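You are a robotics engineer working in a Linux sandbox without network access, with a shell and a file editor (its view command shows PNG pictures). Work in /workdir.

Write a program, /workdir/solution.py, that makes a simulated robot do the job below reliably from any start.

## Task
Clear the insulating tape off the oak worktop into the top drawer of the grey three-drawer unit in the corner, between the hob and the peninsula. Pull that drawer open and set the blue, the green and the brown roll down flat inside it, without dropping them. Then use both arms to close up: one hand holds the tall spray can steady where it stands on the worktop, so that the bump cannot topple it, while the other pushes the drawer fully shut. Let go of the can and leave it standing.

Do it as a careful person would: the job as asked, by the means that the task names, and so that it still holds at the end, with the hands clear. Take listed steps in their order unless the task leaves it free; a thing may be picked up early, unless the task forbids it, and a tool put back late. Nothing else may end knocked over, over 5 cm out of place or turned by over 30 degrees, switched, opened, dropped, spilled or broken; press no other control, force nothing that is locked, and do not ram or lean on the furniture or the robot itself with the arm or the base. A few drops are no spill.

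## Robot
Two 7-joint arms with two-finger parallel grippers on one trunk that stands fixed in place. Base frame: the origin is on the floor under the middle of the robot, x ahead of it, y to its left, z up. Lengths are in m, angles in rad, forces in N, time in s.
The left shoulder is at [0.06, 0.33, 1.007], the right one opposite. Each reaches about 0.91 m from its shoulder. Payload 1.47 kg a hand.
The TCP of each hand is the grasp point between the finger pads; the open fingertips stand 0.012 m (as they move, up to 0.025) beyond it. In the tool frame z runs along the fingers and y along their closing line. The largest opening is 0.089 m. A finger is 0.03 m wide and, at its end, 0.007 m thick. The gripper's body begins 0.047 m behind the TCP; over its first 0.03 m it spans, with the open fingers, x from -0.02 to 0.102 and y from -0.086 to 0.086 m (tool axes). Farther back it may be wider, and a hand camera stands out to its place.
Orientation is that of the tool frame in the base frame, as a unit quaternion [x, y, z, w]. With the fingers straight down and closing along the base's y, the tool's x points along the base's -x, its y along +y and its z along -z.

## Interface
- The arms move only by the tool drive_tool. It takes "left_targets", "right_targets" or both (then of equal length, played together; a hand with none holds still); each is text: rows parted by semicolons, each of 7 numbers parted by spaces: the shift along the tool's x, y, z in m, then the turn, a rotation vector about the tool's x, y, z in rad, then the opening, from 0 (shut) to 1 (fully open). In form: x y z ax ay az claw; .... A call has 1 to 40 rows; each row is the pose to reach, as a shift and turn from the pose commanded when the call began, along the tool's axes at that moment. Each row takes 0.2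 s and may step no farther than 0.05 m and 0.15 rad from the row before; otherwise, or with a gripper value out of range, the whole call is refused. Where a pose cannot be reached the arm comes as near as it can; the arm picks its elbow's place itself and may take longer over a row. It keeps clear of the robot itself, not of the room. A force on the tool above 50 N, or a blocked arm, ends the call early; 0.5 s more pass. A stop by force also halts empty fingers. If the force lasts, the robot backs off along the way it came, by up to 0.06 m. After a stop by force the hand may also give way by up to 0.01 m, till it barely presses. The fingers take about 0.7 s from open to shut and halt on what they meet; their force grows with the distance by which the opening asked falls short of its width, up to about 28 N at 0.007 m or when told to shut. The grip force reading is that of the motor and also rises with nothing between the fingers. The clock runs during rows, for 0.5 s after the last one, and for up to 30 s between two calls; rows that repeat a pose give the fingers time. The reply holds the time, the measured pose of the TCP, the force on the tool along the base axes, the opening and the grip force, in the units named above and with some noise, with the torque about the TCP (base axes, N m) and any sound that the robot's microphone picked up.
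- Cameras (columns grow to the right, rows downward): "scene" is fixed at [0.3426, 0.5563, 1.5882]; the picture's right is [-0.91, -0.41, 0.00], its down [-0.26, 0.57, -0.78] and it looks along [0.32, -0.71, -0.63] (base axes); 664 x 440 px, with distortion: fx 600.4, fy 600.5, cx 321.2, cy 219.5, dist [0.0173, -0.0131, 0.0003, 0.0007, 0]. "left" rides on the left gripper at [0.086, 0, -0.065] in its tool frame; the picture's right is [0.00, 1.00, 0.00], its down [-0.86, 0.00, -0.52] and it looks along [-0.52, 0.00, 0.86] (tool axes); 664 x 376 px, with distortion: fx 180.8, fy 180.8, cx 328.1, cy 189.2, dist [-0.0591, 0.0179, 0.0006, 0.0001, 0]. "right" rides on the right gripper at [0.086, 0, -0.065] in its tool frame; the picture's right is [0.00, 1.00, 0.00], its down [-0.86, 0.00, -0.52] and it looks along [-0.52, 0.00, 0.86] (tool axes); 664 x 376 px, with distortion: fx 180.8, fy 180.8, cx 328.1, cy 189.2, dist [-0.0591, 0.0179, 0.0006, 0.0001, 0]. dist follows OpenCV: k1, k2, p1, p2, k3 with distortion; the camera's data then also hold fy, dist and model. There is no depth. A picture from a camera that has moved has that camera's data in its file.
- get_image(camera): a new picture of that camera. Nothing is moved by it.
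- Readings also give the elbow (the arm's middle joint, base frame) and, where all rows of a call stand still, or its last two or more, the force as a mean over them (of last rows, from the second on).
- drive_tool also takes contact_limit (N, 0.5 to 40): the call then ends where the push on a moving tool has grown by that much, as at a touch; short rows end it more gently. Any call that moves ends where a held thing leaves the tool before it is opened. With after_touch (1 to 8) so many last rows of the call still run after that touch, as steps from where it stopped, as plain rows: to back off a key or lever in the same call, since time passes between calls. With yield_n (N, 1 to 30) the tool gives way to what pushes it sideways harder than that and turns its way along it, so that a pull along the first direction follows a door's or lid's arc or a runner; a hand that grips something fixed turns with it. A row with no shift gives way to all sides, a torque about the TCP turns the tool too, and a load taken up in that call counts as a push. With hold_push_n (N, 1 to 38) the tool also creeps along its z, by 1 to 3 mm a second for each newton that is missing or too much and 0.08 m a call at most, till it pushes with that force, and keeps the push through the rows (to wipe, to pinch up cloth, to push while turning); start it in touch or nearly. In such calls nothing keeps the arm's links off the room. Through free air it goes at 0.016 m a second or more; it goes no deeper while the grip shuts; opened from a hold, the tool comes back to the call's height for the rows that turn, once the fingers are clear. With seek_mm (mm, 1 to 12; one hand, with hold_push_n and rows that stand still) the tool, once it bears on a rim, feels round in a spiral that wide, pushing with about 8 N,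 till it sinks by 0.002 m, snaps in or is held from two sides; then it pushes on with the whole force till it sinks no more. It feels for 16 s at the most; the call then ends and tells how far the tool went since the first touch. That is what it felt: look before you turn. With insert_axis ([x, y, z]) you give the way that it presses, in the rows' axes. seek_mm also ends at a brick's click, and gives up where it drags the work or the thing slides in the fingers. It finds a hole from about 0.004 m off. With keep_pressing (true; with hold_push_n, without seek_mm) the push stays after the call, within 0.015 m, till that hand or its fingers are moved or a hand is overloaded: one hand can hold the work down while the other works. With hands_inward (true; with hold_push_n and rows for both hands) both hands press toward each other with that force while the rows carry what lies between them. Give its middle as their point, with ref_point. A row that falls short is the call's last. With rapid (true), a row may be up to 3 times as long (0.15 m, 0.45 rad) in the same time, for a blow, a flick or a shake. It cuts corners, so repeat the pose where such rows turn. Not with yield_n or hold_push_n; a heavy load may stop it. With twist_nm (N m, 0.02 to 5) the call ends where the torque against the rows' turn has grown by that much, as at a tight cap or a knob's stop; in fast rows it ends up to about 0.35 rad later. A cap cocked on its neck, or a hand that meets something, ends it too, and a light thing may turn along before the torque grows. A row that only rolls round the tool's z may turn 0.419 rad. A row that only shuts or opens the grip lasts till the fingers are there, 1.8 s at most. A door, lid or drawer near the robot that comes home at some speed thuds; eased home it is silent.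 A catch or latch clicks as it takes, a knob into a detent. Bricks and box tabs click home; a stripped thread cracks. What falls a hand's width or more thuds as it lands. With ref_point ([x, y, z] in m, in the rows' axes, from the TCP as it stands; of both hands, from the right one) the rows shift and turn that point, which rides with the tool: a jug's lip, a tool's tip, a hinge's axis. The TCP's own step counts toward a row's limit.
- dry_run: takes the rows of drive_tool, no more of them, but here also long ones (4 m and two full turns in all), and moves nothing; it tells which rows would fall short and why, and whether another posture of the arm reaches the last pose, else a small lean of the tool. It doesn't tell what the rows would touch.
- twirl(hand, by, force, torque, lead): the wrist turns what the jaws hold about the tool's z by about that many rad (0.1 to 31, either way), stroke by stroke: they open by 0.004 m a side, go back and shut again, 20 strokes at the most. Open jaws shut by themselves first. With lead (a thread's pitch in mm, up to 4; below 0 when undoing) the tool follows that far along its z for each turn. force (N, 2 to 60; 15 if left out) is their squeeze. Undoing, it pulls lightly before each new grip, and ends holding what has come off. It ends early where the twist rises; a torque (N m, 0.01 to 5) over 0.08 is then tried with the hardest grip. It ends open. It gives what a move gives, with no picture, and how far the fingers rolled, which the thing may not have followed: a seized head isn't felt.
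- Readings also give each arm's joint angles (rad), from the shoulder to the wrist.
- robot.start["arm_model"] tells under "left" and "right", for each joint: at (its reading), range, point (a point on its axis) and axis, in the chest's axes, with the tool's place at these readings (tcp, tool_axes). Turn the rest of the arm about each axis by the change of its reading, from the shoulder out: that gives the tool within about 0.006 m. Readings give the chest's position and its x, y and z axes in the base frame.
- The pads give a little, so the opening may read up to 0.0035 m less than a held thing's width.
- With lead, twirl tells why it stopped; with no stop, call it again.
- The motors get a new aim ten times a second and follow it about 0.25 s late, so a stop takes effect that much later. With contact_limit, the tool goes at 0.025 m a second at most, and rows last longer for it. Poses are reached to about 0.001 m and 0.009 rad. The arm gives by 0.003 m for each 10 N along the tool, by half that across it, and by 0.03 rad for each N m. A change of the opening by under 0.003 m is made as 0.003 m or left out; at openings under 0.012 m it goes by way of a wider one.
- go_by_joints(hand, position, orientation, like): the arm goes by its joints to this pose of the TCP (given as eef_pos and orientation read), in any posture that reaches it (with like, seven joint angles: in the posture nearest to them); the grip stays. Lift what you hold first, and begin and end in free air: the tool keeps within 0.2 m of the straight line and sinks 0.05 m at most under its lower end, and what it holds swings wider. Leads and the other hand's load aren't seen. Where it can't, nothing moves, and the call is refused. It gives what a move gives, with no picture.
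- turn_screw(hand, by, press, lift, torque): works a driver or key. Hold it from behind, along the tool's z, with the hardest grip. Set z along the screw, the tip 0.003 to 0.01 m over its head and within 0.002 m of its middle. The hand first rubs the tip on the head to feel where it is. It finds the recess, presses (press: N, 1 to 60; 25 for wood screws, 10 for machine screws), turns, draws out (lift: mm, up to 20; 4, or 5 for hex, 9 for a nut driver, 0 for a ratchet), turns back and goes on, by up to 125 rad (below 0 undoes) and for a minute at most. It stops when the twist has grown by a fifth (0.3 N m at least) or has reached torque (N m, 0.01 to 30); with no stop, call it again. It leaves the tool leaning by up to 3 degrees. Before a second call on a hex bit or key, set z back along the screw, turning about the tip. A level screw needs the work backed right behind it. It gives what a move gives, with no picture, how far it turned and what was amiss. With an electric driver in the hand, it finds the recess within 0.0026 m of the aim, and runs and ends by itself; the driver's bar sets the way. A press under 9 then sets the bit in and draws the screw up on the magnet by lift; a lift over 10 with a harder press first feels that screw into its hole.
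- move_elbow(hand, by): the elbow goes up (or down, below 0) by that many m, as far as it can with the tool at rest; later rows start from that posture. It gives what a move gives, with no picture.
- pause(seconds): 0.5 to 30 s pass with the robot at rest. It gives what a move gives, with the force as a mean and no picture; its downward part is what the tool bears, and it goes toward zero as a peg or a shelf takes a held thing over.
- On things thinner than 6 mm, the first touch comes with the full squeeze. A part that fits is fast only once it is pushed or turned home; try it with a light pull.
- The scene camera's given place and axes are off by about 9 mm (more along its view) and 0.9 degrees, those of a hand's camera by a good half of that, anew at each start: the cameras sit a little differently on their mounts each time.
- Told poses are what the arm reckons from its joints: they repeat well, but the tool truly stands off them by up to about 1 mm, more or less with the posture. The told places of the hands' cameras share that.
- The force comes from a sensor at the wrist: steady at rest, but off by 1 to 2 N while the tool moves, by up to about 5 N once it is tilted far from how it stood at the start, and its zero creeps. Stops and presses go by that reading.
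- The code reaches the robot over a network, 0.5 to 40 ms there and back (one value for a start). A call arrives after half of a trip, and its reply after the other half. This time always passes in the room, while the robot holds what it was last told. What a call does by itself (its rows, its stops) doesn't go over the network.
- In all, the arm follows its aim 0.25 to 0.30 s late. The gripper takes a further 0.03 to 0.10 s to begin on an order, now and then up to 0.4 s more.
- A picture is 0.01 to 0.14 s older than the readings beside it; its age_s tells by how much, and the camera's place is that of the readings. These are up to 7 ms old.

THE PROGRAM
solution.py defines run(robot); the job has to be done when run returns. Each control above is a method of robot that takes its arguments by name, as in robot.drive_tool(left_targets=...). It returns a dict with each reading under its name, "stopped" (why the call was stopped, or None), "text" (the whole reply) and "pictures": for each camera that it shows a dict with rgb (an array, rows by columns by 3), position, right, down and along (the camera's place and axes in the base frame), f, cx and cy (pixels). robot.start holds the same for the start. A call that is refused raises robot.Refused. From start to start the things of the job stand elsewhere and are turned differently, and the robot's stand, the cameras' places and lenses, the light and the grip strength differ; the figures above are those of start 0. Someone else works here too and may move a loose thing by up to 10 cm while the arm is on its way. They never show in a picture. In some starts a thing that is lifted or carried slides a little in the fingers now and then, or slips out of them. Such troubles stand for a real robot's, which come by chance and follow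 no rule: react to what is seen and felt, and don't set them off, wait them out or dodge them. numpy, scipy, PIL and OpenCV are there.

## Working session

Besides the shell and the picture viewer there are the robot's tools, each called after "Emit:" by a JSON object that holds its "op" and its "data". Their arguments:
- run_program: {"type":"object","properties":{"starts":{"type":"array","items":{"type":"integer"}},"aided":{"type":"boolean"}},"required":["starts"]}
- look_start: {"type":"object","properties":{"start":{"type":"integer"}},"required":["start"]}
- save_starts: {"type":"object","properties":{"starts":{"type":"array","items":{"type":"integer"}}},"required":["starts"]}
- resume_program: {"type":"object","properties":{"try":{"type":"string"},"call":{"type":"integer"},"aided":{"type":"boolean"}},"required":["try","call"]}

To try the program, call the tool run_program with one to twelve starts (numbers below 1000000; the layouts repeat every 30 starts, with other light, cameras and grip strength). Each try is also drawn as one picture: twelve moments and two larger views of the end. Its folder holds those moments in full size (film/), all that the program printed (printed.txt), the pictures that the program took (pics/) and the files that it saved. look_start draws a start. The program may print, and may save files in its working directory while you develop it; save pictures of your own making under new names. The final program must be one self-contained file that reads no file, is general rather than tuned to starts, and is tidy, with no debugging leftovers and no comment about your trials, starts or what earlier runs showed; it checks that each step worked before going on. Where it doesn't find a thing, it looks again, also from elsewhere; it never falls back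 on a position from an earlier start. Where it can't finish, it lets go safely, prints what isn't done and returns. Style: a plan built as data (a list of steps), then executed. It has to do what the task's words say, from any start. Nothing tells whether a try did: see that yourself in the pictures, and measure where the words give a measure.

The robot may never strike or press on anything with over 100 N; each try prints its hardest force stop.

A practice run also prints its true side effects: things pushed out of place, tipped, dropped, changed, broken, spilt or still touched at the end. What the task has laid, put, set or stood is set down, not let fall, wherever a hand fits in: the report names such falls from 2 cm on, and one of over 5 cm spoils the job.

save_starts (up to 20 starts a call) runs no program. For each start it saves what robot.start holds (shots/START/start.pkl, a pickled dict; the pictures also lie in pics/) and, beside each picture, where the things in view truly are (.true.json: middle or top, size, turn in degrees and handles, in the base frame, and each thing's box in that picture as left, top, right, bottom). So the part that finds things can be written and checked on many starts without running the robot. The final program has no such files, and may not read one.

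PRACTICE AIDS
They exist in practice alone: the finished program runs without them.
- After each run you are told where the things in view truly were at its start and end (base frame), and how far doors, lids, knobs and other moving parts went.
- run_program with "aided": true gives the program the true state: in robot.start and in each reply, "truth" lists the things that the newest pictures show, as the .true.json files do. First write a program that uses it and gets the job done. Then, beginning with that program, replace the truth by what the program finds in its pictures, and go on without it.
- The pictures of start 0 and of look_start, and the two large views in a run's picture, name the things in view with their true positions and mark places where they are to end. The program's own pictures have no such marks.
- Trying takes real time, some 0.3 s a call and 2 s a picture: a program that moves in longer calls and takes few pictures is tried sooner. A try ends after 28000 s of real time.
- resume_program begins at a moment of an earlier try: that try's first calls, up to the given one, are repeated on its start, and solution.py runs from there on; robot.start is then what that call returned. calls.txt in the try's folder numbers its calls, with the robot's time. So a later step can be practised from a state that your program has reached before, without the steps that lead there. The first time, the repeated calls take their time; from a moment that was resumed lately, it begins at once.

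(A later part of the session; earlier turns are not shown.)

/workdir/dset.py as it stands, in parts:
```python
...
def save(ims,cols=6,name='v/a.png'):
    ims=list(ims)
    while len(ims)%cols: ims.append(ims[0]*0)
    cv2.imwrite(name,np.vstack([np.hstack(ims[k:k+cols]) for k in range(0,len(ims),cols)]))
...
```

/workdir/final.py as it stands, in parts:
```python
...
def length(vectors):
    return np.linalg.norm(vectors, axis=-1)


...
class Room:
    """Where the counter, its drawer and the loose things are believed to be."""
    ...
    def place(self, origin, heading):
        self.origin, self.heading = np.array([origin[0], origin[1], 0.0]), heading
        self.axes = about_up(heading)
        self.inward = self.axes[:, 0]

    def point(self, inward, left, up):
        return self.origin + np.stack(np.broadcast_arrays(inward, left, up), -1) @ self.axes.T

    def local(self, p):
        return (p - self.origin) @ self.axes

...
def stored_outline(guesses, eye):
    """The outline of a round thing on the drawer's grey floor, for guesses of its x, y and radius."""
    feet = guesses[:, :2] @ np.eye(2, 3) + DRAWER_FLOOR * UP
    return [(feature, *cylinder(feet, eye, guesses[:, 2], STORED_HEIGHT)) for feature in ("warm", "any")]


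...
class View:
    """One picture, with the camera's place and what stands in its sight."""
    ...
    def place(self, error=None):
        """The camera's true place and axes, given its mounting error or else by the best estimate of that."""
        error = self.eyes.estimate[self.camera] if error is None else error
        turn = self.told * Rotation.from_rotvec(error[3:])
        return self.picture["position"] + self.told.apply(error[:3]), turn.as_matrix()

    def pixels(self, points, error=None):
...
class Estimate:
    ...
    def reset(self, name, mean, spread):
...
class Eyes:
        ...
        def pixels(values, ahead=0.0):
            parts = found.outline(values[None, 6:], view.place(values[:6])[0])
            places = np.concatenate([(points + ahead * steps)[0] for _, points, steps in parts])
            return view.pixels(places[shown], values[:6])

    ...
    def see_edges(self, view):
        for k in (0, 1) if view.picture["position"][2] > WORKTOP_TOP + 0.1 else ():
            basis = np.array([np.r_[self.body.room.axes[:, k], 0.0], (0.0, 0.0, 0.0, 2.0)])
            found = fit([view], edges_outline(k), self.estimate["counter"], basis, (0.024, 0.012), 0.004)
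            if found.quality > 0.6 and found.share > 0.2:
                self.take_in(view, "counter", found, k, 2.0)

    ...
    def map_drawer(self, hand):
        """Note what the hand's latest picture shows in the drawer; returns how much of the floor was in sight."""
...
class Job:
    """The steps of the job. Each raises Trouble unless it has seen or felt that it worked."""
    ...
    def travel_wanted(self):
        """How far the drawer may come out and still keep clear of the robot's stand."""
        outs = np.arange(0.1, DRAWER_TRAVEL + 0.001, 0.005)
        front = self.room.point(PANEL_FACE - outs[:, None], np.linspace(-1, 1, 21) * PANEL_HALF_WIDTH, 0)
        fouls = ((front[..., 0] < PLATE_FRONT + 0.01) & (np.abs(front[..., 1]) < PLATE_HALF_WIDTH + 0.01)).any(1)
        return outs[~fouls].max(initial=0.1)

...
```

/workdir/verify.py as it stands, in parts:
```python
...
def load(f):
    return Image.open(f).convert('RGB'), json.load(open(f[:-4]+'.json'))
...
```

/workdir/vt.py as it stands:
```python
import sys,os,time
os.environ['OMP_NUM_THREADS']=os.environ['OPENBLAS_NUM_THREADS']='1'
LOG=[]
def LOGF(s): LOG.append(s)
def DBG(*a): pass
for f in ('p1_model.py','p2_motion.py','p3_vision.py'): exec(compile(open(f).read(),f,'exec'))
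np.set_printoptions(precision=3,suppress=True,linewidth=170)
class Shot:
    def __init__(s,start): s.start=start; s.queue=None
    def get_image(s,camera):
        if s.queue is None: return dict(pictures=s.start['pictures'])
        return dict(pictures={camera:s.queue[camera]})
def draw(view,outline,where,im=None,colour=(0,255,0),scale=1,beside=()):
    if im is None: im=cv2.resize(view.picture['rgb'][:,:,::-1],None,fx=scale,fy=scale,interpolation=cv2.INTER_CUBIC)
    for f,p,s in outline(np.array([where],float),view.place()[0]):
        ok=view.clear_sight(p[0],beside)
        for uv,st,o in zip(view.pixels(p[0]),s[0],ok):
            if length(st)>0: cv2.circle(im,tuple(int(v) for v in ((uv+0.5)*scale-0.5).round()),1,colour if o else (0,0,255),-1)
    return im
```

View /workdir/v/s160.png

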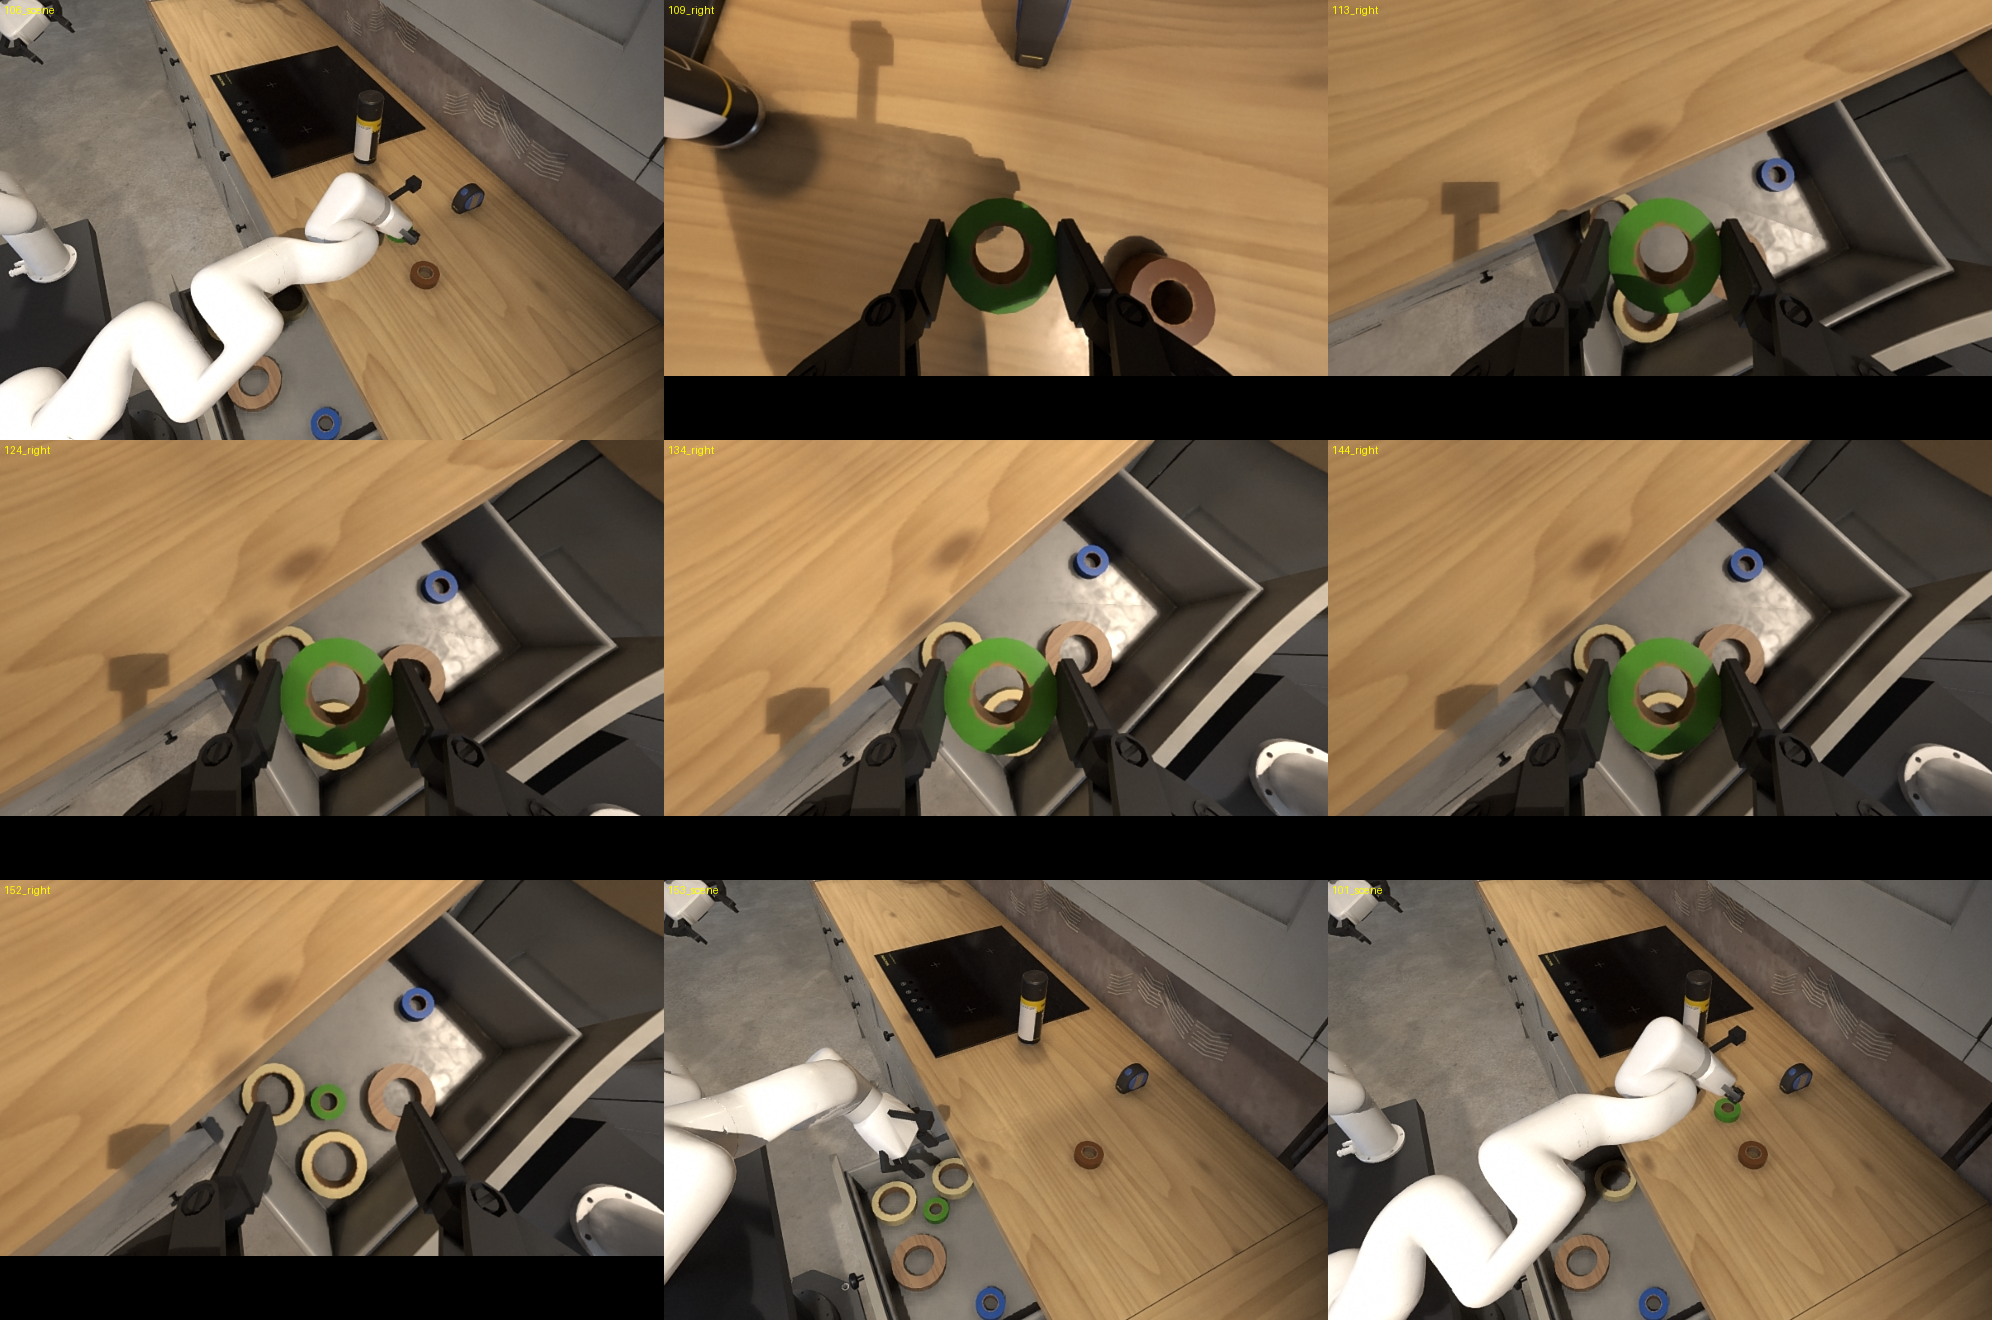

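```bash
cd /workdir && cat mk.sh dig.sh && ./mk.sh vision && grep -n "LOGF\|DBG" p4_job.py p3_vision.py | cut -c1-200
```

```text
#!/bin/bash
# mk.sh truth|vision : debug build
(cat p1_model.py dbg.py p2_motion.py p3_$1.py; echo 'RECORD(Eyes)'; cat p4_job.py) > solution.py; python -c "import solution"
#!/bin/bash
# digest of traces of a run number
for d in runs/$1_*; do echo "== $d $(tail -1 $d/printed.txt | cut -c1-200)"; grep -E "HOP DEV|hop refused|entry failed|missed|blocked|not as planned|slipped|TEXT|route pad 0.0 |route pad 0.01" $d/trace.txt | cut -c1-140; grep -E "see_held.*-> True" $d/trace.txt | cut -c1-100;  grep -E "pushed" $d/trace.txt | grep -v "12 True" | cut -c1-100; done
p4_job.py:40:            LOGF("entry failed")
p4_job.py:152:                LOGF(f"panel deeper {deeper}")
p4_job.py:335:                        LOGF(f"  plan {hand} {into_drawer} tilt {np.arccos(-grasp.legs[-1].R[2,2]):.2f} {grasp.cost:.2f} {carry.cost:.2f}")
p4_job.py:349:            LOGF(f"not as planned {name} {shift} {name in self.eyes.seen}")
p4_job.py:355:            LOGF(f"rest {rest} {name in self.eyes.seen}")
p4_job.py:365:        LOGF(f"missed {name}")
p4_job.py:381:            LOGF(f"touched {p - spot.p}")
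p4_job.py:390:        LOGF("blocked")
p4_job.py:402:                LOGF("slipped")
p4_job.py:485:            LOGF(f"can shift {shift} {'can' in self.eyes.seen}")
p4_job.py:549:                LOGF(f"pushed {force} {stopped} {(home.p - body.pose(hand)[0]) @ room.inward}")
p4_job.py:606:            LOGF("== " + PLAN[number][0])
p4_job.py:609:            LOGF(__import__("traceback").format_exc())
p3_vision.py:255:        LOGF(f"      kf {names} {(surprise / noise).round(1)} chi2 {surprise @ trust @ surprise:.1f}")
p3_vision.py:326:        LOGF(f"      fingers {view.camera} w {self.body.width(view.camera):.3f} {(1000 * found.where).round(1)} q {found.quality:.2f}")
p3_vision.py:334:            LOGF(f"      edge {view.camera} {k} q {found.quality:.2f} s {found.share:.2f} {(1000 * (found.where - self.estimate['counter']) @ basis.T / (1, 2)).round(1)}")
p3_vision.py:342:        LOGF(f"      counter {found[:3]}")
p3_vision.py:380:        LOGF(f"      sight {name} {self.body.room.local(np.r_[xy, floor]).round(3)} " + " ".join(f"{v.camera[0]} q{f.quality:.2f} s{f.share:.2f} {(1000 * (f.where - xy)).round(0)}" fo
p3_vision.py:430:            LOGF(f"      clutter {self.body.room.local(np.r_[xy, 0])[:2].round(3)} q {contrast / max(shown, 1e-9):.2f} s {shown:.2f}")
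p3_vision.py:441:        LOGF(f"      knob {(1000 * (found.where - self.estimate['counter']) @ basis.T).round(1)} q {found.quality:.2f} s {found.share:.2f}")
p3_vision.py:463:        LOGF(f"      drawer felt {room.out:.4f} " + " ".join(f"| {-room.local(f.where)[0]:.4f} q {f.quality:.2f} s {f.share:.2f}" for f in (felt, best)))
p3_vision.py:475:        LOGF(f"      floor in sight {in_sight.mean():.2f}")
p3_vision.py:485:            if new and found.quality > 0.35: LOGF(f"      stored {room.local(np.r_[xy, 0])[:2].round(4)} r {radius:.4f} q {found.quality:.2f} s {found.share:.2f}")
p3_vision.py:502:        LOGF(f"      held {name} {1000 * slide @ np.cross(R[:, 1], UP):.1f} {1000 * slide[2]:.1f} q {found.quality:.2f} s {found.share:.2f} across {1000 * length(np.cross(slide, sight
```

Emit:
{"op": "run_program", "data": {"starts": [160], "aided": true}}

```text
start 160: the program ran to its end; ended at 258 s after 190 calls; force stops 0; side effects: none; picture: runs/027_start160/film.png
truly, at the start (base frame, m): upper corner drawer middle [0.811, -0.21, 0.756], slid to 0.0 (shut 0.0, open 0.42); blue insulating tape middle [0.868, 0.0, 0.919], turned 180.0 degrees; green insulating tape middle [0.869, -0.099, 0.92], turned -155.0 degrees; brown insulating tape middle [0.849, -0.231, 0.919], turned -35.0 degrees; spray can middle [0.933, 0.174, 0.999], turned 59.0 degrees
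truly, at the end (base frame, m): upper corner drawer middle [0.811, -0.21, 0.756], slid to -0.0 (shut 0.0, open 0.42); spray can middle [0.932, 0.17, 0.999], turned 57.0 degrees; hob zone three key middle [0.7, 0.475, 0.915], slid to -0.0 (shut 0.0, open 0.002); hob zone four key middle [0.7, 0.425, 0.915], slid to -0.0 (shut 0.0, open 0.002)
truly, parts that move: upper corner drawer slides from 0 (shut) to 420 (open) mm: 0 at the start, 0 to 294 on the way, -0 at the end; medium corner drawer slides from 0 (shut) to 420 (open) mm: 0 at the start, 0 to 0 on the way, 0 at the end; narrow peninsula cupboard door turns from 0 (shut) to 88 (open) degrees: 0 at the start, 0 to 0 on the way, 0 at the end; hob zone four key slides from 0 (shut) to 2 (open) mm: -0 at the start, -0 to -0 on the way, -0 at the end; hob zone three key slides from 0 (shut) to 2 (open) mm: -0 at the start, -0 to -0 on the way, -0 at the end; hob zone two key slides from 0 (shut) to 2 (open) mm: -0 at the start, -0 to -0 on the way, -0 at the end; hob zone one key slides from 0 (shut) to 2 (open) mm: -0 at the start, -0 to -0 on the way, -0 at the end
Done.
```

```bash
cd /workdir && cp final_v1.py solution.py && ./dig.sh 027; grep -E "stored|floor in sight|touched|blocked|held |== |can shift" runs/027_start160/trace.txt | cut -c1-160; ls runs/027_start160; cat dbg.py | head -70; grep -h "stored" runs/022_*/trace.txt | awk '{print}' | head -50
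```

```text
== runs/027_start160 Done.
[    0] == find the drawer unit
[    8] == find the rolls and the can
[   26] == pull the drawer open by its knob
[   69] == draw the drawer wide
[   99] == look for room in the drawer
[  106]       floor in sight 0.96
[  107]       stored [-0.1645  0.1581] r 0.0534 q 0.85 s 1.00
[  107]       stored [-0.1607 -0.0049] r 0.0612 q 0.73 s 1.00
[  107]       stored [-0.0638  0.1139] r 0.0369 q 0.41 s 1.00
[  107]       stored [-0.0228  0.1483] r 0.0459 q 0.68 s 0.56
[  107] == set the blue roll in the drawer
[  145]       held blue 0.0 -4.9 q 0.93 s 0.75 across 0.4
[  145]    eyes#13 see_held ('right', 'blue') -> False seen ['blue', 'brown', 'can', 'green'] out 0.299 can[0.333, 0.382] green[0.272, 0.11] brown[0.251, -0.02]
[  159]       held blue 0.0 -2.2 q 0.99 s 0.75 across 0.2
[  159]    eyes#14 see_held ('right', 'blue') -> False seen ['blue', 'brown', 'can', 'green'] out 0.299 can[0.333, 0.382] green[0.272, 0.11] brown[0.251, -0.02]
[  182] touched [0.00108065 0.0006034  0.00029657]
[  191] == set the green roll in the drawer
[  228]       held green 1.1 -6.0 q 0.97 s 0.82 across 0.2
[  228]    eyes#21 see_held ('right', 'green') -> False seen ['blue', 'brown', 'can', 'green'] out 0.299 can[0.334, 0.382] brown[0.251, -0.02] blue[-0.036, 0.03
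[  239]       held green 0.4 -3.7 q 0.96 s 0.79 across 0.4
[  239]    eyes#22 see_held ('right', 'green') -> False seen ['blue', 'brown', 'can', 'green'] out 0.299 can[0.334, 0.382] brown[0.251, -0.02] blue[-0.036, 0.03
[  258] touched [ 0.00066764  0.00075595 -0.00030404]
[  267] == set the brown roll in the drawer
[  299]       held brown 2.2 -4.1 q 0.85 s 0.81 across 0.7
[  299]    eyes#29 see_held ('right', 'brown') -> False seen ['blue', 'brown', 'can', 'green'] out 0.299 can[0.334, 0.382] blue[-0.038, 0.036] green[-0.061, -0.
[  310]       held brown -0.7 2.3 q 0.85 s 0.80 across 0.1
[  310]    eyes#30 see_held ('right', 'brown') -> False seen ['blue', 'brown', 'can', 'green'] out 0.299 can[0.334, 0.382] blue[-0.038, 0.036] green[-0.061, -0.
[  327] touched [-3.15102326e-05 -2.03148204e-04  5.46219833e-07]
[  334] == get every roll to lie in the drawer
[  348] == hold the spray can
[  359] can shift [ 0.00162072 -0.00061087  0.        ] True
[  360] can shift [ 0.00187228 -0.00045223  0.        ] True
[  362] can shift [ 0.0020582  -0.00035519  0.        ] True
[  364] can shift [ 0.00215649 -0.00023538  0.        ] True
[  366] can shift [ 0.0020904  -0.00015833  0.        ] True
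[  368] can shift [ 1.88817062e-03 -7.68344216e-05  0.00000000e+00] True
[  370] can shift [ 0.00201859 -0.00019017  0.        ] True
[  372] can shift [ 1.69432320e-03 -5.40813605e-05  0.00000000e+00] True
[  374] can shift [ 1.69432320e-03 -5.40813605e-05  0.00000000e+00] False
[  377] == push the drawer shut
[  426] == let go of the can
[  431] == draw both hands back and see the can standing
calls.pkl
calls.txt
film
film.png
pics
printed.txt
solution.py
start.pkl
trace.txt
import pickle as _pk, time as _tm
_T0=_tm.time(); _CALLS=[]; _DEPTH=[0]
def LOGF(s):
    with open('trace.txt','a') as f: f.write(f'[{_tm.time()-_T0:5.0f}] {s}\n')
def DBG(body, r, h, aim):
    p=np.array(r[h+'_eef_pos']);loc=body.room.local(p) if body.room else p
    LOGF(f"{h[0]} t{r['time']} loc{np.round(loc,3).tolist()} e{'' if aim is None else np.round(1000*(p-aim[0]),1).tolist()} F{r[h+'_contact_force']} w{r[h+'_opening']} q{np.round(r[h+'_joint angles'],2).tolist()} {(r['stopped'] or '')[:150]} {[l for l in r['text'].splitlines() if 'sound' in l or 'heard' in l] or ''}")
    if r['stopped'] and 'limit at' in r['stopped']: LOGF('TEXT '+r['text'][:900])
def DBGPIC(*a): pass
def RECORD(cls):
    init=cls.__init__
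    class Spy:
        def __init__(s,robot): s.robot=robot; s.start=robot.start
        def get_image(s,camera):
            r=s.robot.get_image(camera=camera); _CALLS[-1]['pics'].append((camera,r.get('truth'))); return r
    def new_init(self,robot,body):
        _pk.dump({k:v for k,v in robot.start.items() if k!='pictures'},open('start.pkl','wb')); init(self,Spy(robot),body)
    cls.__init__=new_init
    def wrap(name,f):
        def g(self,*a,**k):
            b=self.body
            if not _DEPTH[0]:
                _CALLS.append(dict(method=name,args=a,pics=[],state={k:v for k,v in b.state.items() if k not in('pictures','truth','text','arm_model')},out=b.room.out if b.room else 0,held=dict(b.held),
                    origin=(b.room.origin,b.room.heading) if b.room else None))
            _DEPTH[0]+=1
            try: r=f(self,*a,**k)
            finally: _DEPTH[0]-=1
            if not _DEPTH[0]:
                _pk.dump(_CALLS,open('calls.pkl','wb'))
                if b.room: LOGF(f"   eyes#{len(_CALLS)-1} {name} {a if name!='expect' else a[0]} -> {r} seen {sorted(map(str,self.seen))} out {b.room.out:.3f} "+' '.join(f"{n}{np.round(b.room.local(np.r_[p.xy,0])[:2],3).tolist()}" for n,p in b.room.posts.items() if n in TITLES))
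            return r
        return g
    for name in ('find_counter','look','expect','forget','see_knob','feel_counter','see_drawer','see_held','map_drawer','map_worktop','forget_drawer'): setattr(cls,name,wrap(name,getattr(cls,name)))


[  143]       stored [-0.1665  0.1536] r 0.0556 q 0.79 s 1.00
[  143]       stored [-0.1607 -0.0085] r 0.0601 q 0.71 s 1.00
[  143]       stored [-0.0124  0.153 ] r 0.0534 q 0.81 s 0.86
[  137]       stored [-0.0119  0.1563] r 0.0534 q 0.84 s 1.00
[  137]       stored [-0.1676  0.16  ] r 0.0553 q 0.82 s 1.00
[  137]       stored [-0.162  -0.0056] r 0.0597 q 0.73 s 1.00
[  137]       stored [0.1273 0.1248] r 0.0560 q 0.73 s 0.29
[  163]       stored [-0.0063  0.1558] r 0.0534 q 0.88 s 1.00
[  163]       stored [-0.1631  0.1587] r 0.0549 q 0.85 s 1.00
[  163]       stored [-0.1562 -0.006 ] r 0.0597 q 0.72 s 1.00
[  139]       stored [-0.0129  0.1539] r 0.0534 q 0.84 s 1.00
[  139]       stored [-0.1678  0.1569] r 0.0552 q 0.81 s 1.00
[  139]       stored [-0.1617 -0.0076] r 0.0597 q 0.72 s 1.00
[  139]       stored [0.1242 0.1352] r 0.0541 q 0.64 s 0.33
[  155]       stored [-0.1649  0.1554] r 0.0553 q 0.79 s 1.00
[  155]       stored [-0.009  0.152] r 0.0530 q 0.84 s 0.87
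[  155]       stored [-0.1593 -0.0068] r 0.0605 q 0.71 s 1.00
[  155]       stored [0.1104 0.109 ] r 0.0417 q 0.73 s 0.32
[  155]       stored [ 0.1303 -0.0214] r 0.0616 q 0.76 s 0.28
[  155]       stored [-0.1565 -0.008 ] r 0.0597 q 0.77 s 1.00
[  155]       stored [-0.0063  0.1532] r 0.0541 q 0.84 s 0.62
[  155]       stored [-0.161  0.153] r 0.0530 q 0.80 s 0.56
[  155]       stored [ 0.0981 -0.1758] r 0.0200 q 0.63 s 0.42
[  155]       stored [ 0.1159 -0.1809] r 0.0376 q 0.75 s 0.29
[  155]       stored [ 0.1202 -0.1605] r 0.0421 q 0.73 s 0.29
[  155]       stored [ 0.1456 -0.1935] r 0.0672 q 0.82 s 0.18
[  154]       stored [-0.1623  0.1539] r 0.0537 q 0.86 s 1.00
[  154]       stored [-0.0084  0.1516] r 0.0537 q 0.85 s 1.00
[  154]       stored [-0.1574 -0.0085] r 0.0597 q 0.75 s 1.00
[  154]       stored [ 0.1164 -0.1059] r 0.0447 q 0.78 s 0.30
[  158]       stored [-0.1325  0.1572] r 0.0556 q 0.76 s 1.00
[  158]       stored [-0.1263 -0.0075] r 0.0605 q 0.74 s 1.00
[  158]       stored [0.0212 0.1438] r 0.0459 q 0.67 s 1.00
[  158]       stored [0.1257 0.0481] r 0.0597 q 0.74 s 0.28
[  158]       stored [0.1123 0.1484] r 0.0553 q 0.56 s 0.34
[  143]       stored [-0.1332  0.1571] r 0.0553 q 0.85 s 1.00
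[  143]       stored [-0.1287 -0.0075] r 0.0597 q 0.73 s 1.00
[  143]       stored [0.0175 0.1441] r 0.0459 q 0.69 s 1.00
[  143]       stored [0.0917 0.0922] r 0.0238 q 0.58 s 0.40
[  143]       stored [0.1017 0.1739] r 0.0519 q 0.47 s 0.40
[  143]       stored [0.1031 0.1976] r 0.0605 q 0.43 s 0.31
[  135]       stored [-0.0123  0.1576] r 0.0530 q 0.86 s 1.00
[  135]       stored [-0.1656  0.1595] r 0.0556 q 0.81 s 1.00
[  135]       stored [-0.1622 -0.004 ] r 0.0594 q 0.74 s 1.00
[  143]       stored [-0.1652  0.1573] r 0.0549 q 0.84 s 1.00
[  143]       stored [-0.1599 -0.0053] r 0.0594 q 0.74 s 1.00
[  143]       stored [-0.0093  0.1581] r 0.0541 q 0.84 s 0.69
[  143]       stored [0.0943 0.1362] r 0.0297 q 0.65 s 0.44
[  143]       stored [0.123  0.1336] r 0.0545 q 0.66 s 0.33
[  151]       stored [-0.1654  0.1565] r 0.0556 q 0.80 s 1.00
```

```bash
cd /workdir && cat replay.py | head -60; cat t_st.py | head -60; for r in 013 014 015 016 018 021 022; do grep -h "stored" runs/${r}_*/trace.txt 2>/dev/null; done | awk '{q=$(NF-2); s=$NF; r=$(NF-4); if (q>0.6 && s>0.5) printf "%.3f\n", r}' | sort | uniq -c
```

```text
"""replay.py [-t] runs... : run Eyes over recorded calls; -t ties rolls and counter to the truth (for calibration)"""
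from vt import *
from rp import record,loadpic
import pickle
def truth_of(tr):
    out={}
    for t in tr or []:
        n=t['name']
        if 'insulating' in n and 'centre' in t: out[n.split()[0]]=np.array(t['centre'])
        if n=='spray can': out['can']=np.array(t['centre'])
        if n=='tape measure': out['tape']=np.array(t['centre'])
    return out
def replay(d,tie=False):
    st,calls=record(d);rb=Shot(st);b=Body(rb);e=Eyes(rb,b);LOG.clear();rows=[];keep=[]
    dr=[t for t in st['truth'] if t['name']=='upper corner drawer' and 'axis' in t][0];true=Room(dr['handles'][0],np.arctan2(-dr['axis'][1],-dr['axis'][0]))
    looks=0;old=d[5:8]<'012'
    for k,c in enumerate(calls):
        b.state.update(c['state']);b.held=dict(c['held']);m=c['method'];LOG.append(f"#{k} {m} {[os.path.basename(f) for f in c['files']]}")
        if b.room: b.room.out=c['out']
        rb.queue={cam:loadpic(f) for (cam,_),f in zip(c['pics'],c['files'])} or None
        if m=='find_counter':
            r=e.find_counter()
            if tie: e.estimate.reset('counter',np.r_[true.origin,true.heading],(3e-4,3e-4,3e-4,5e-4));e.follow_estimate()
        elif m=='feel_counter': r=e.feel_counter((c['origin'][0]-b.room.origin)@true.inward+c['args'][0]+(0.001 if '010_' in d or '011_' in d else 0))
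        elif m=='forget':
            if c['args'][0] in ROLLS and not any(h is not None for h in b.held.values()): e.forget_drawer()
            r=e.forget(c['args'][0])
        elif m=='look' and old and len(c['files'])==1: r=e.look(c['args'][0],['can'])
        elif m=='look' and old and looks==1: r=e.look();e.map_worktop()
        elif m=='map_drawer' and old: e.views(c['args']);r=e.map_drawer(*c['args'])
        else: r=getattr(e,m)(*c['args'])
        looks+=m=='look'
        T={}
        for _,tr in c['pics']: T.update(truth_of(tr))
        if c['files']: keep.append((k,m,c['args'],dict(b.state),c['out'],dict(b.held),dict(zip([p[0] for p in c['pics']],c['files'])),T))
        if m in('look','see_drawer'):
            for n in e.sought if len(c['files'])==3 else ['can']:
                if n in T:
                    err=1e3*(b.room.posts[n].xy-T[n][:2]) if n in b.room.posts else np.full(2,np.nan)
                    near=min(length(b.pose(h)[0]-T[n]) for h in HANDS)
                    rows.append((d[5:],k,n,n in e.seen,length(err),near,T[n][2],len(c['files'])));LOG.append(f"   => {n} seen {n in e.seen} err {err.round(1)} near {near:.2f}")
                elif n in e.seen and n!='can': LOG.append(f"   => {n} seen but not in truth")
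        if m in('find_counter','see_knob','feel_counter','map_drawer'):
            LOG.append(f"   => counter {m} {(1e3*true.local(b.room.origin))[:2].round(1)} {np.degrees(b.room.heading-true.heading):.2f}")
        if m=='map_drawer':
            for t in {t['name']:t for _,tr in (c['pics'] or calls[k-1]['pics']) for t in tr}.values():
                if t['name'].startswith('roll of'):
                    ps=[p for n,p in b.room.posts.items() if n[0]=='stored'];p=min(ps,key=lambda p:length(p.xy-t['centre'][:2])) if ps else None
                    LOG.append(f"   => stored {len(ps)} {p and (1e3*(p.xy-t['centre'][:2])).round(1)} dr {p and round(1e3*(p.radius-t['size'][0]/2),1)}")
    if os.path.exists(f'v/cam_{d[5:]}.pkl'):
        for cam,x in pickle.load(open(f'v/cam_{d[5:]}.pkl','rb')).items(): LOG.append(f"   => cam {cam} {(1e3*(e.estimate[cam]-x)).round(1)}")
    open(f'v/rep_{d[5:]}.txt','w').write('\n'.join(LOG))
    pickle.dump((rows,keep,{c:e.estimate[c] for c in CAMERAS},(true.origin,true.heading)),open(f'v/rep_{d[5:]}.pkl','wb'))
if __name__=='__main__':
    for d in sys.argv[1:]:
        if d!='-t': replay(d,'-t' in sys.argv)
from dset import *
ims=[];E={}
for d in runs('010'):
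    for k,c,e,views,T in scenes(d):
        room=e.body.room
        if c['method']=='map_drawer':
            v=views[0]
            for n,t in T.items():
                if n.startswith('roll of'):
                    w=np.r_[t['centre'][:2],t['size'][0]/2];f=fit([v],stored_outline,w,np.eye(3),0.006,0.006)
                    ims.append((f.quality,tile(v,stored_outline,f.where,200,label=f'{d[-2:]} q{f.quality:.2f} s{f.share:.2f}',pad=0.7)))
        for v in views:
            if v.camera[0] in GOOD[d[-2:]]+'s' and v.picture['position'][2]>1.0:
                for j in(0,1):
                    basis=np.array([np.r_[room.axes[:,j],0.0],(0,0,0,2.0)]);g=np.r_[room.origin,room.heading];f=fit([v],edges_outline(j),g,basis,(0.024,0.012),0.004)
                    if f.quality>0.6 and f.share>0.2:
                        o=edges_outline(j);sh=v.probe(o,f.where[None],0.003,())[0][1][0];P=room.local(o(f.where[None],v.place()[0])[0][1][0][sh]);m=P.mean(0)
                        E.setdefault((j,v.camera=='scene',round(m[2],2)),[]).append((m[j]*1e3,np.degrees(f.where[3]-room.heading),m[1-j],room.heading>0.3))
for k,x in sorted(E.items()):
    x=np.array(x)
    for fam in(0,1):
        y=x[x[:,3]==fam]
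        if len(y): print(k,fam,len(y),np.median(y,0)[:3],y.std(0)[:3])
save([i for q,i in sorted(ims,key=lambda x:x[0])][:27],9)
      1 0.018
      1 0.020
      1 0.034
      1 0.038
      1 0.039
      1 0.043
      5 0.044
      3 0.045
      4 0.046
      1 0.048
      1 0.049
      2 0.052
     31 0.053
     36 0.054
     29 0.055
     17 0.056
      1 0.058
     19 0.059
     42 0.060
      1 0.061
      4 0.062
      1 0.063
```

```bash
cd /workdir && cat > t_map.py <<'EOF'
"""Offline test of map_drawer on the saved pictures; the stored rolls should come out at about 54, 54 and 60 mm."""
import sys, glob, json, os, pickle, importlib, time
import numpy as np
from PIL import Image
S = importlib.import_module(sys.argv[1])
lay = {}
for f in glob.glob('runs/0*_start*/start.pkl'):
    st = pickle.load(open(f, 'rb'))
    if st.get('truth'): lay[int(f.split('start')[1].strip('/')) % 30] = st
def pic(f):
    c = json.load(open(f[:-4] + '.json')); c = {k: np.array(v) if isinstance(v, list) else v for k, v in c.items()}
    c['rgb'] = np.array(Image.open(f).convert('RGB')); return c
class Rob:
    def __init__(s, st): s.start = st
res = []
for d in sorted(sum([glob.glob(f'runs/{r}_start*') for r in sys.argv[2:]], [])):
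    st = lay[int(d.split('start')[1]) % 30]
    dr = [t for t in st['truth'] if t['name'] == 'upper corner drawer' and 'axis' in t][0]
    job = S.Job(Rob(st)); room = job.room = job.body.room = S.Room(dr['handles'][0], np.arctan2(-dr['axis'][1], -dr['axis'][0]))
    room.out = job.travel_wanted() - 0.002
    e = job.eyes; e.estimate.reset('counter', np.r_[room.origin, room.heading], (3e-4, 3e-4, 3e-4, 5e-4))
    target = room.point((S.DRAWER_FRONT - room.out) / 2, -0.02, S.DRAWER_FLOOR)
    fs = sorted(glob.glob(d + '/pics/*.png'), key=lambda f: int(os.path.basename(f).split('_')[0]))
    num = lambda f: int(os.path.basename(f).split('_')[0])
    chosen = None
    for i in range(6, len(fs) - 5):
        if fs[i].endswith('left.png') and num(fs[i + 5]) == num(fs[i]) + 5:
            for f in fs[i:i + 2]:
                p = np.array(json.load(open(f[:-4] + '.json'))['position'])
                if np.linalg.norm(p - target - (0, 0, 0.38)) < 0.2: chosen = f
            if chosen: break
    if not chosen: print(d, 'no view'); continue
    hand = chosen[:-4].split('_')[-1]
    v = S.View(hand, pic(chosen), e); v.radii = v.radii * 0
    e.see_edges(v); e.latest = [v]
    t = time.time(); e.map_drawer(hand); t = time.time() - t
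    ps = sorted(((*(room.local(np.r_[p.xy, 0])[:2] + (room.out, 0)), p.radius) for n, p in room.posts.items()), key=lambda x: (x[1] < 0.08, x[0]))
    bad = len(ps) != 3 or any(abs(p[2] - r) > 0.004 for p, r in zip(ps, (0.0545, 0.0545, 0.06)))
    print(d[5:], os.path.basename(chosen), ' '.join(str(np.round(np.array(p) * 1000).astype(int)) for p in ps), f'{t:.1f}s', 'BAD' * bad); res.append(bad)
print(sum(res), 'bad of', len(res))
EOF
python t_map.py final_v1 024 025 026 027
```

```text
024_start150 063_right.png [142 158  55] [297 154  53] [146  -6  60] 0.9s 
024_start151 054_left.png [141 159  56] [304 157  57] [149  -4  63] 0.9s 
024_start152 051_left.png [139 157  56] [291 152  51] [145  -5  59] 0.9s 
024_start153 050_left.png [133 159  55] [287 157  53] [137  -4  60] 1.0s 
024_start154 050_left.png [132 167  57] [292 162  55] [136  -2  62] 1.0s 
024_start155 053_right.png [136 164  56] [292 158  53] [142  -3  60] 0.9s 
024_start156 047_left.png [129 164  55] [288 160  56] [134  -5  60] 0.9s 
024_start157 046_left.png [137 160  55] [295 157  54] [142  -5  60] 0.9s 
024_start158 047_left.png [137 162  55] [282 153  46] [142  -1  59] 0.9s BAD
024_start159 051_left.png [131 158  56] [135  -8  61] 0.9s BAD
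025_start160 050_right.png [145 164  56] [149  -4  64] 0.9s BAD
025_start161 053_right.png [132 160  55] [289 158  55] [136  -5  60] 0.9s 
025_start162 047_left.png [126 166  58] [288 163  56] [131  -4  63] 0.9s 
025_start163 046_left.png [131 155  55] [288 152  53] [138 -11  60] 1.0s 
025_start164 054_right.png [140 148  55] [294 145  53] [144 -14  60] 1.0s 
025_start165 050_left.png [133 158  55] [290 153  53] [138  -7  60] 1.0s 
025_start166 051_left.png [138 163  56] [295 158  53] [143  -4  60] 1.0s 
025_start167 055_right.png [137 166  56] [295 161  55] [141   0  60] 1.0s 
025_start168 060_right.png [132 166  56] [291 161  54] [137  -2  61] 1.0s 
025_start169 055_right.png [136 158  55] [293 154  53] [141  -8  60] 0.9s 
026_start170 049_right.png [136 167  57] [295 161  54] [142  -2  61] 0.9s 
026_start171 059_right.png [136 160  54] [293 157  53] [143  -4  60] 0.9s 
026_start172 057_right.png [140 148  52] [279 137  46] [144 -11  59] 0.8s BAD
026_start173 049_right.png [137 159  54] [291 156  54] [140  -5  60] 0.8s 
026_start174 052_left.png [141 157  54] [294 156  53] [145  -3  59] 0.8s 
026_start175 056_right.png [145 144  44] [295 154  56] [142  -6  59] 0.9s BAD
026_start176 054_right.png [135 151  53] [287 146  53] [138 -10  60] 0.9s 
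026_start177 055_right.png [129 148  49] [143 -11  60] 0.8s BAD
026_start178 050_right.png [139 157  53] [143  -7  59] 0.8s BAD
026_start179 046_left.png [133 162  56] [291 156  54] [139  -2  63] 0.9s 
027_start160 051_right.png [145 164  56] [293 156  50] [148  -5  64] 0.8s BAD
8 bad of 31
```

```bash
cd /workdir && python - <<'EOF'
s=open('t_map.py').read()
s=s.replace("print(sum(res), 'bad of', len(res))","""    if bad or os.environ.get('ALL'):
        import cv2
        c = v.pixels(target[None])[0].astype(int); k = 3
        im = cv2.resize(v.picture['rgb'], None, fx=k, fy=k, interpolation=cv2.INTER_CUBIC)
        wm = cv2.resize(np.clip(v.features['warm'] * 60 + 60, 0, 255).astype(np.uint8), None, fx=k, fy=k)[..., None].repeat(3, 2)
        for p in room.posts.values():
            _, pts, steps = S.stored_outline(np.array([[*p.xy, p.radius]]), v.place()[0])[0]
            for u in v.pixels(pts[0][S.length(steps[0]) > 0]): cv2.circle(im, tuple(((u + .5) * k).astype(int).tolist()), 1, (255, 0, 0), -1)
        box = ((c[0] - 130) * k, (c[1] - 110) * k, (c[0] + 130) * k, (c[1] + 110) * k)
        t2 = [Image.fromarray(x).crop(box).resize((480, 406)) for x in (im, wm)]
        from PIL import ImageDraw; ImageDraw.Draw(t2[0]).text((3, 3), d[5:], fill=(255, 255, 0)); tiles += t2
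if tiles:
    out = Image.new('RGB', (480 * 4, 406 * ((len(tiles) + 3) // 4)))
    for i, t in enumerate(tiles): out.paste(t, (480 * (i % 4), 406 * (i // 4)))
    out.save('v/map.png')
print(sum(res), 'bad of', len(res))""").replace("res = []","res, tiles = [], []")
open('t_map.py','w').write(s)
EOF
python t_map.py final_v1 024 025 026 027 | tail -1
```

```text
8 bad of 31
```

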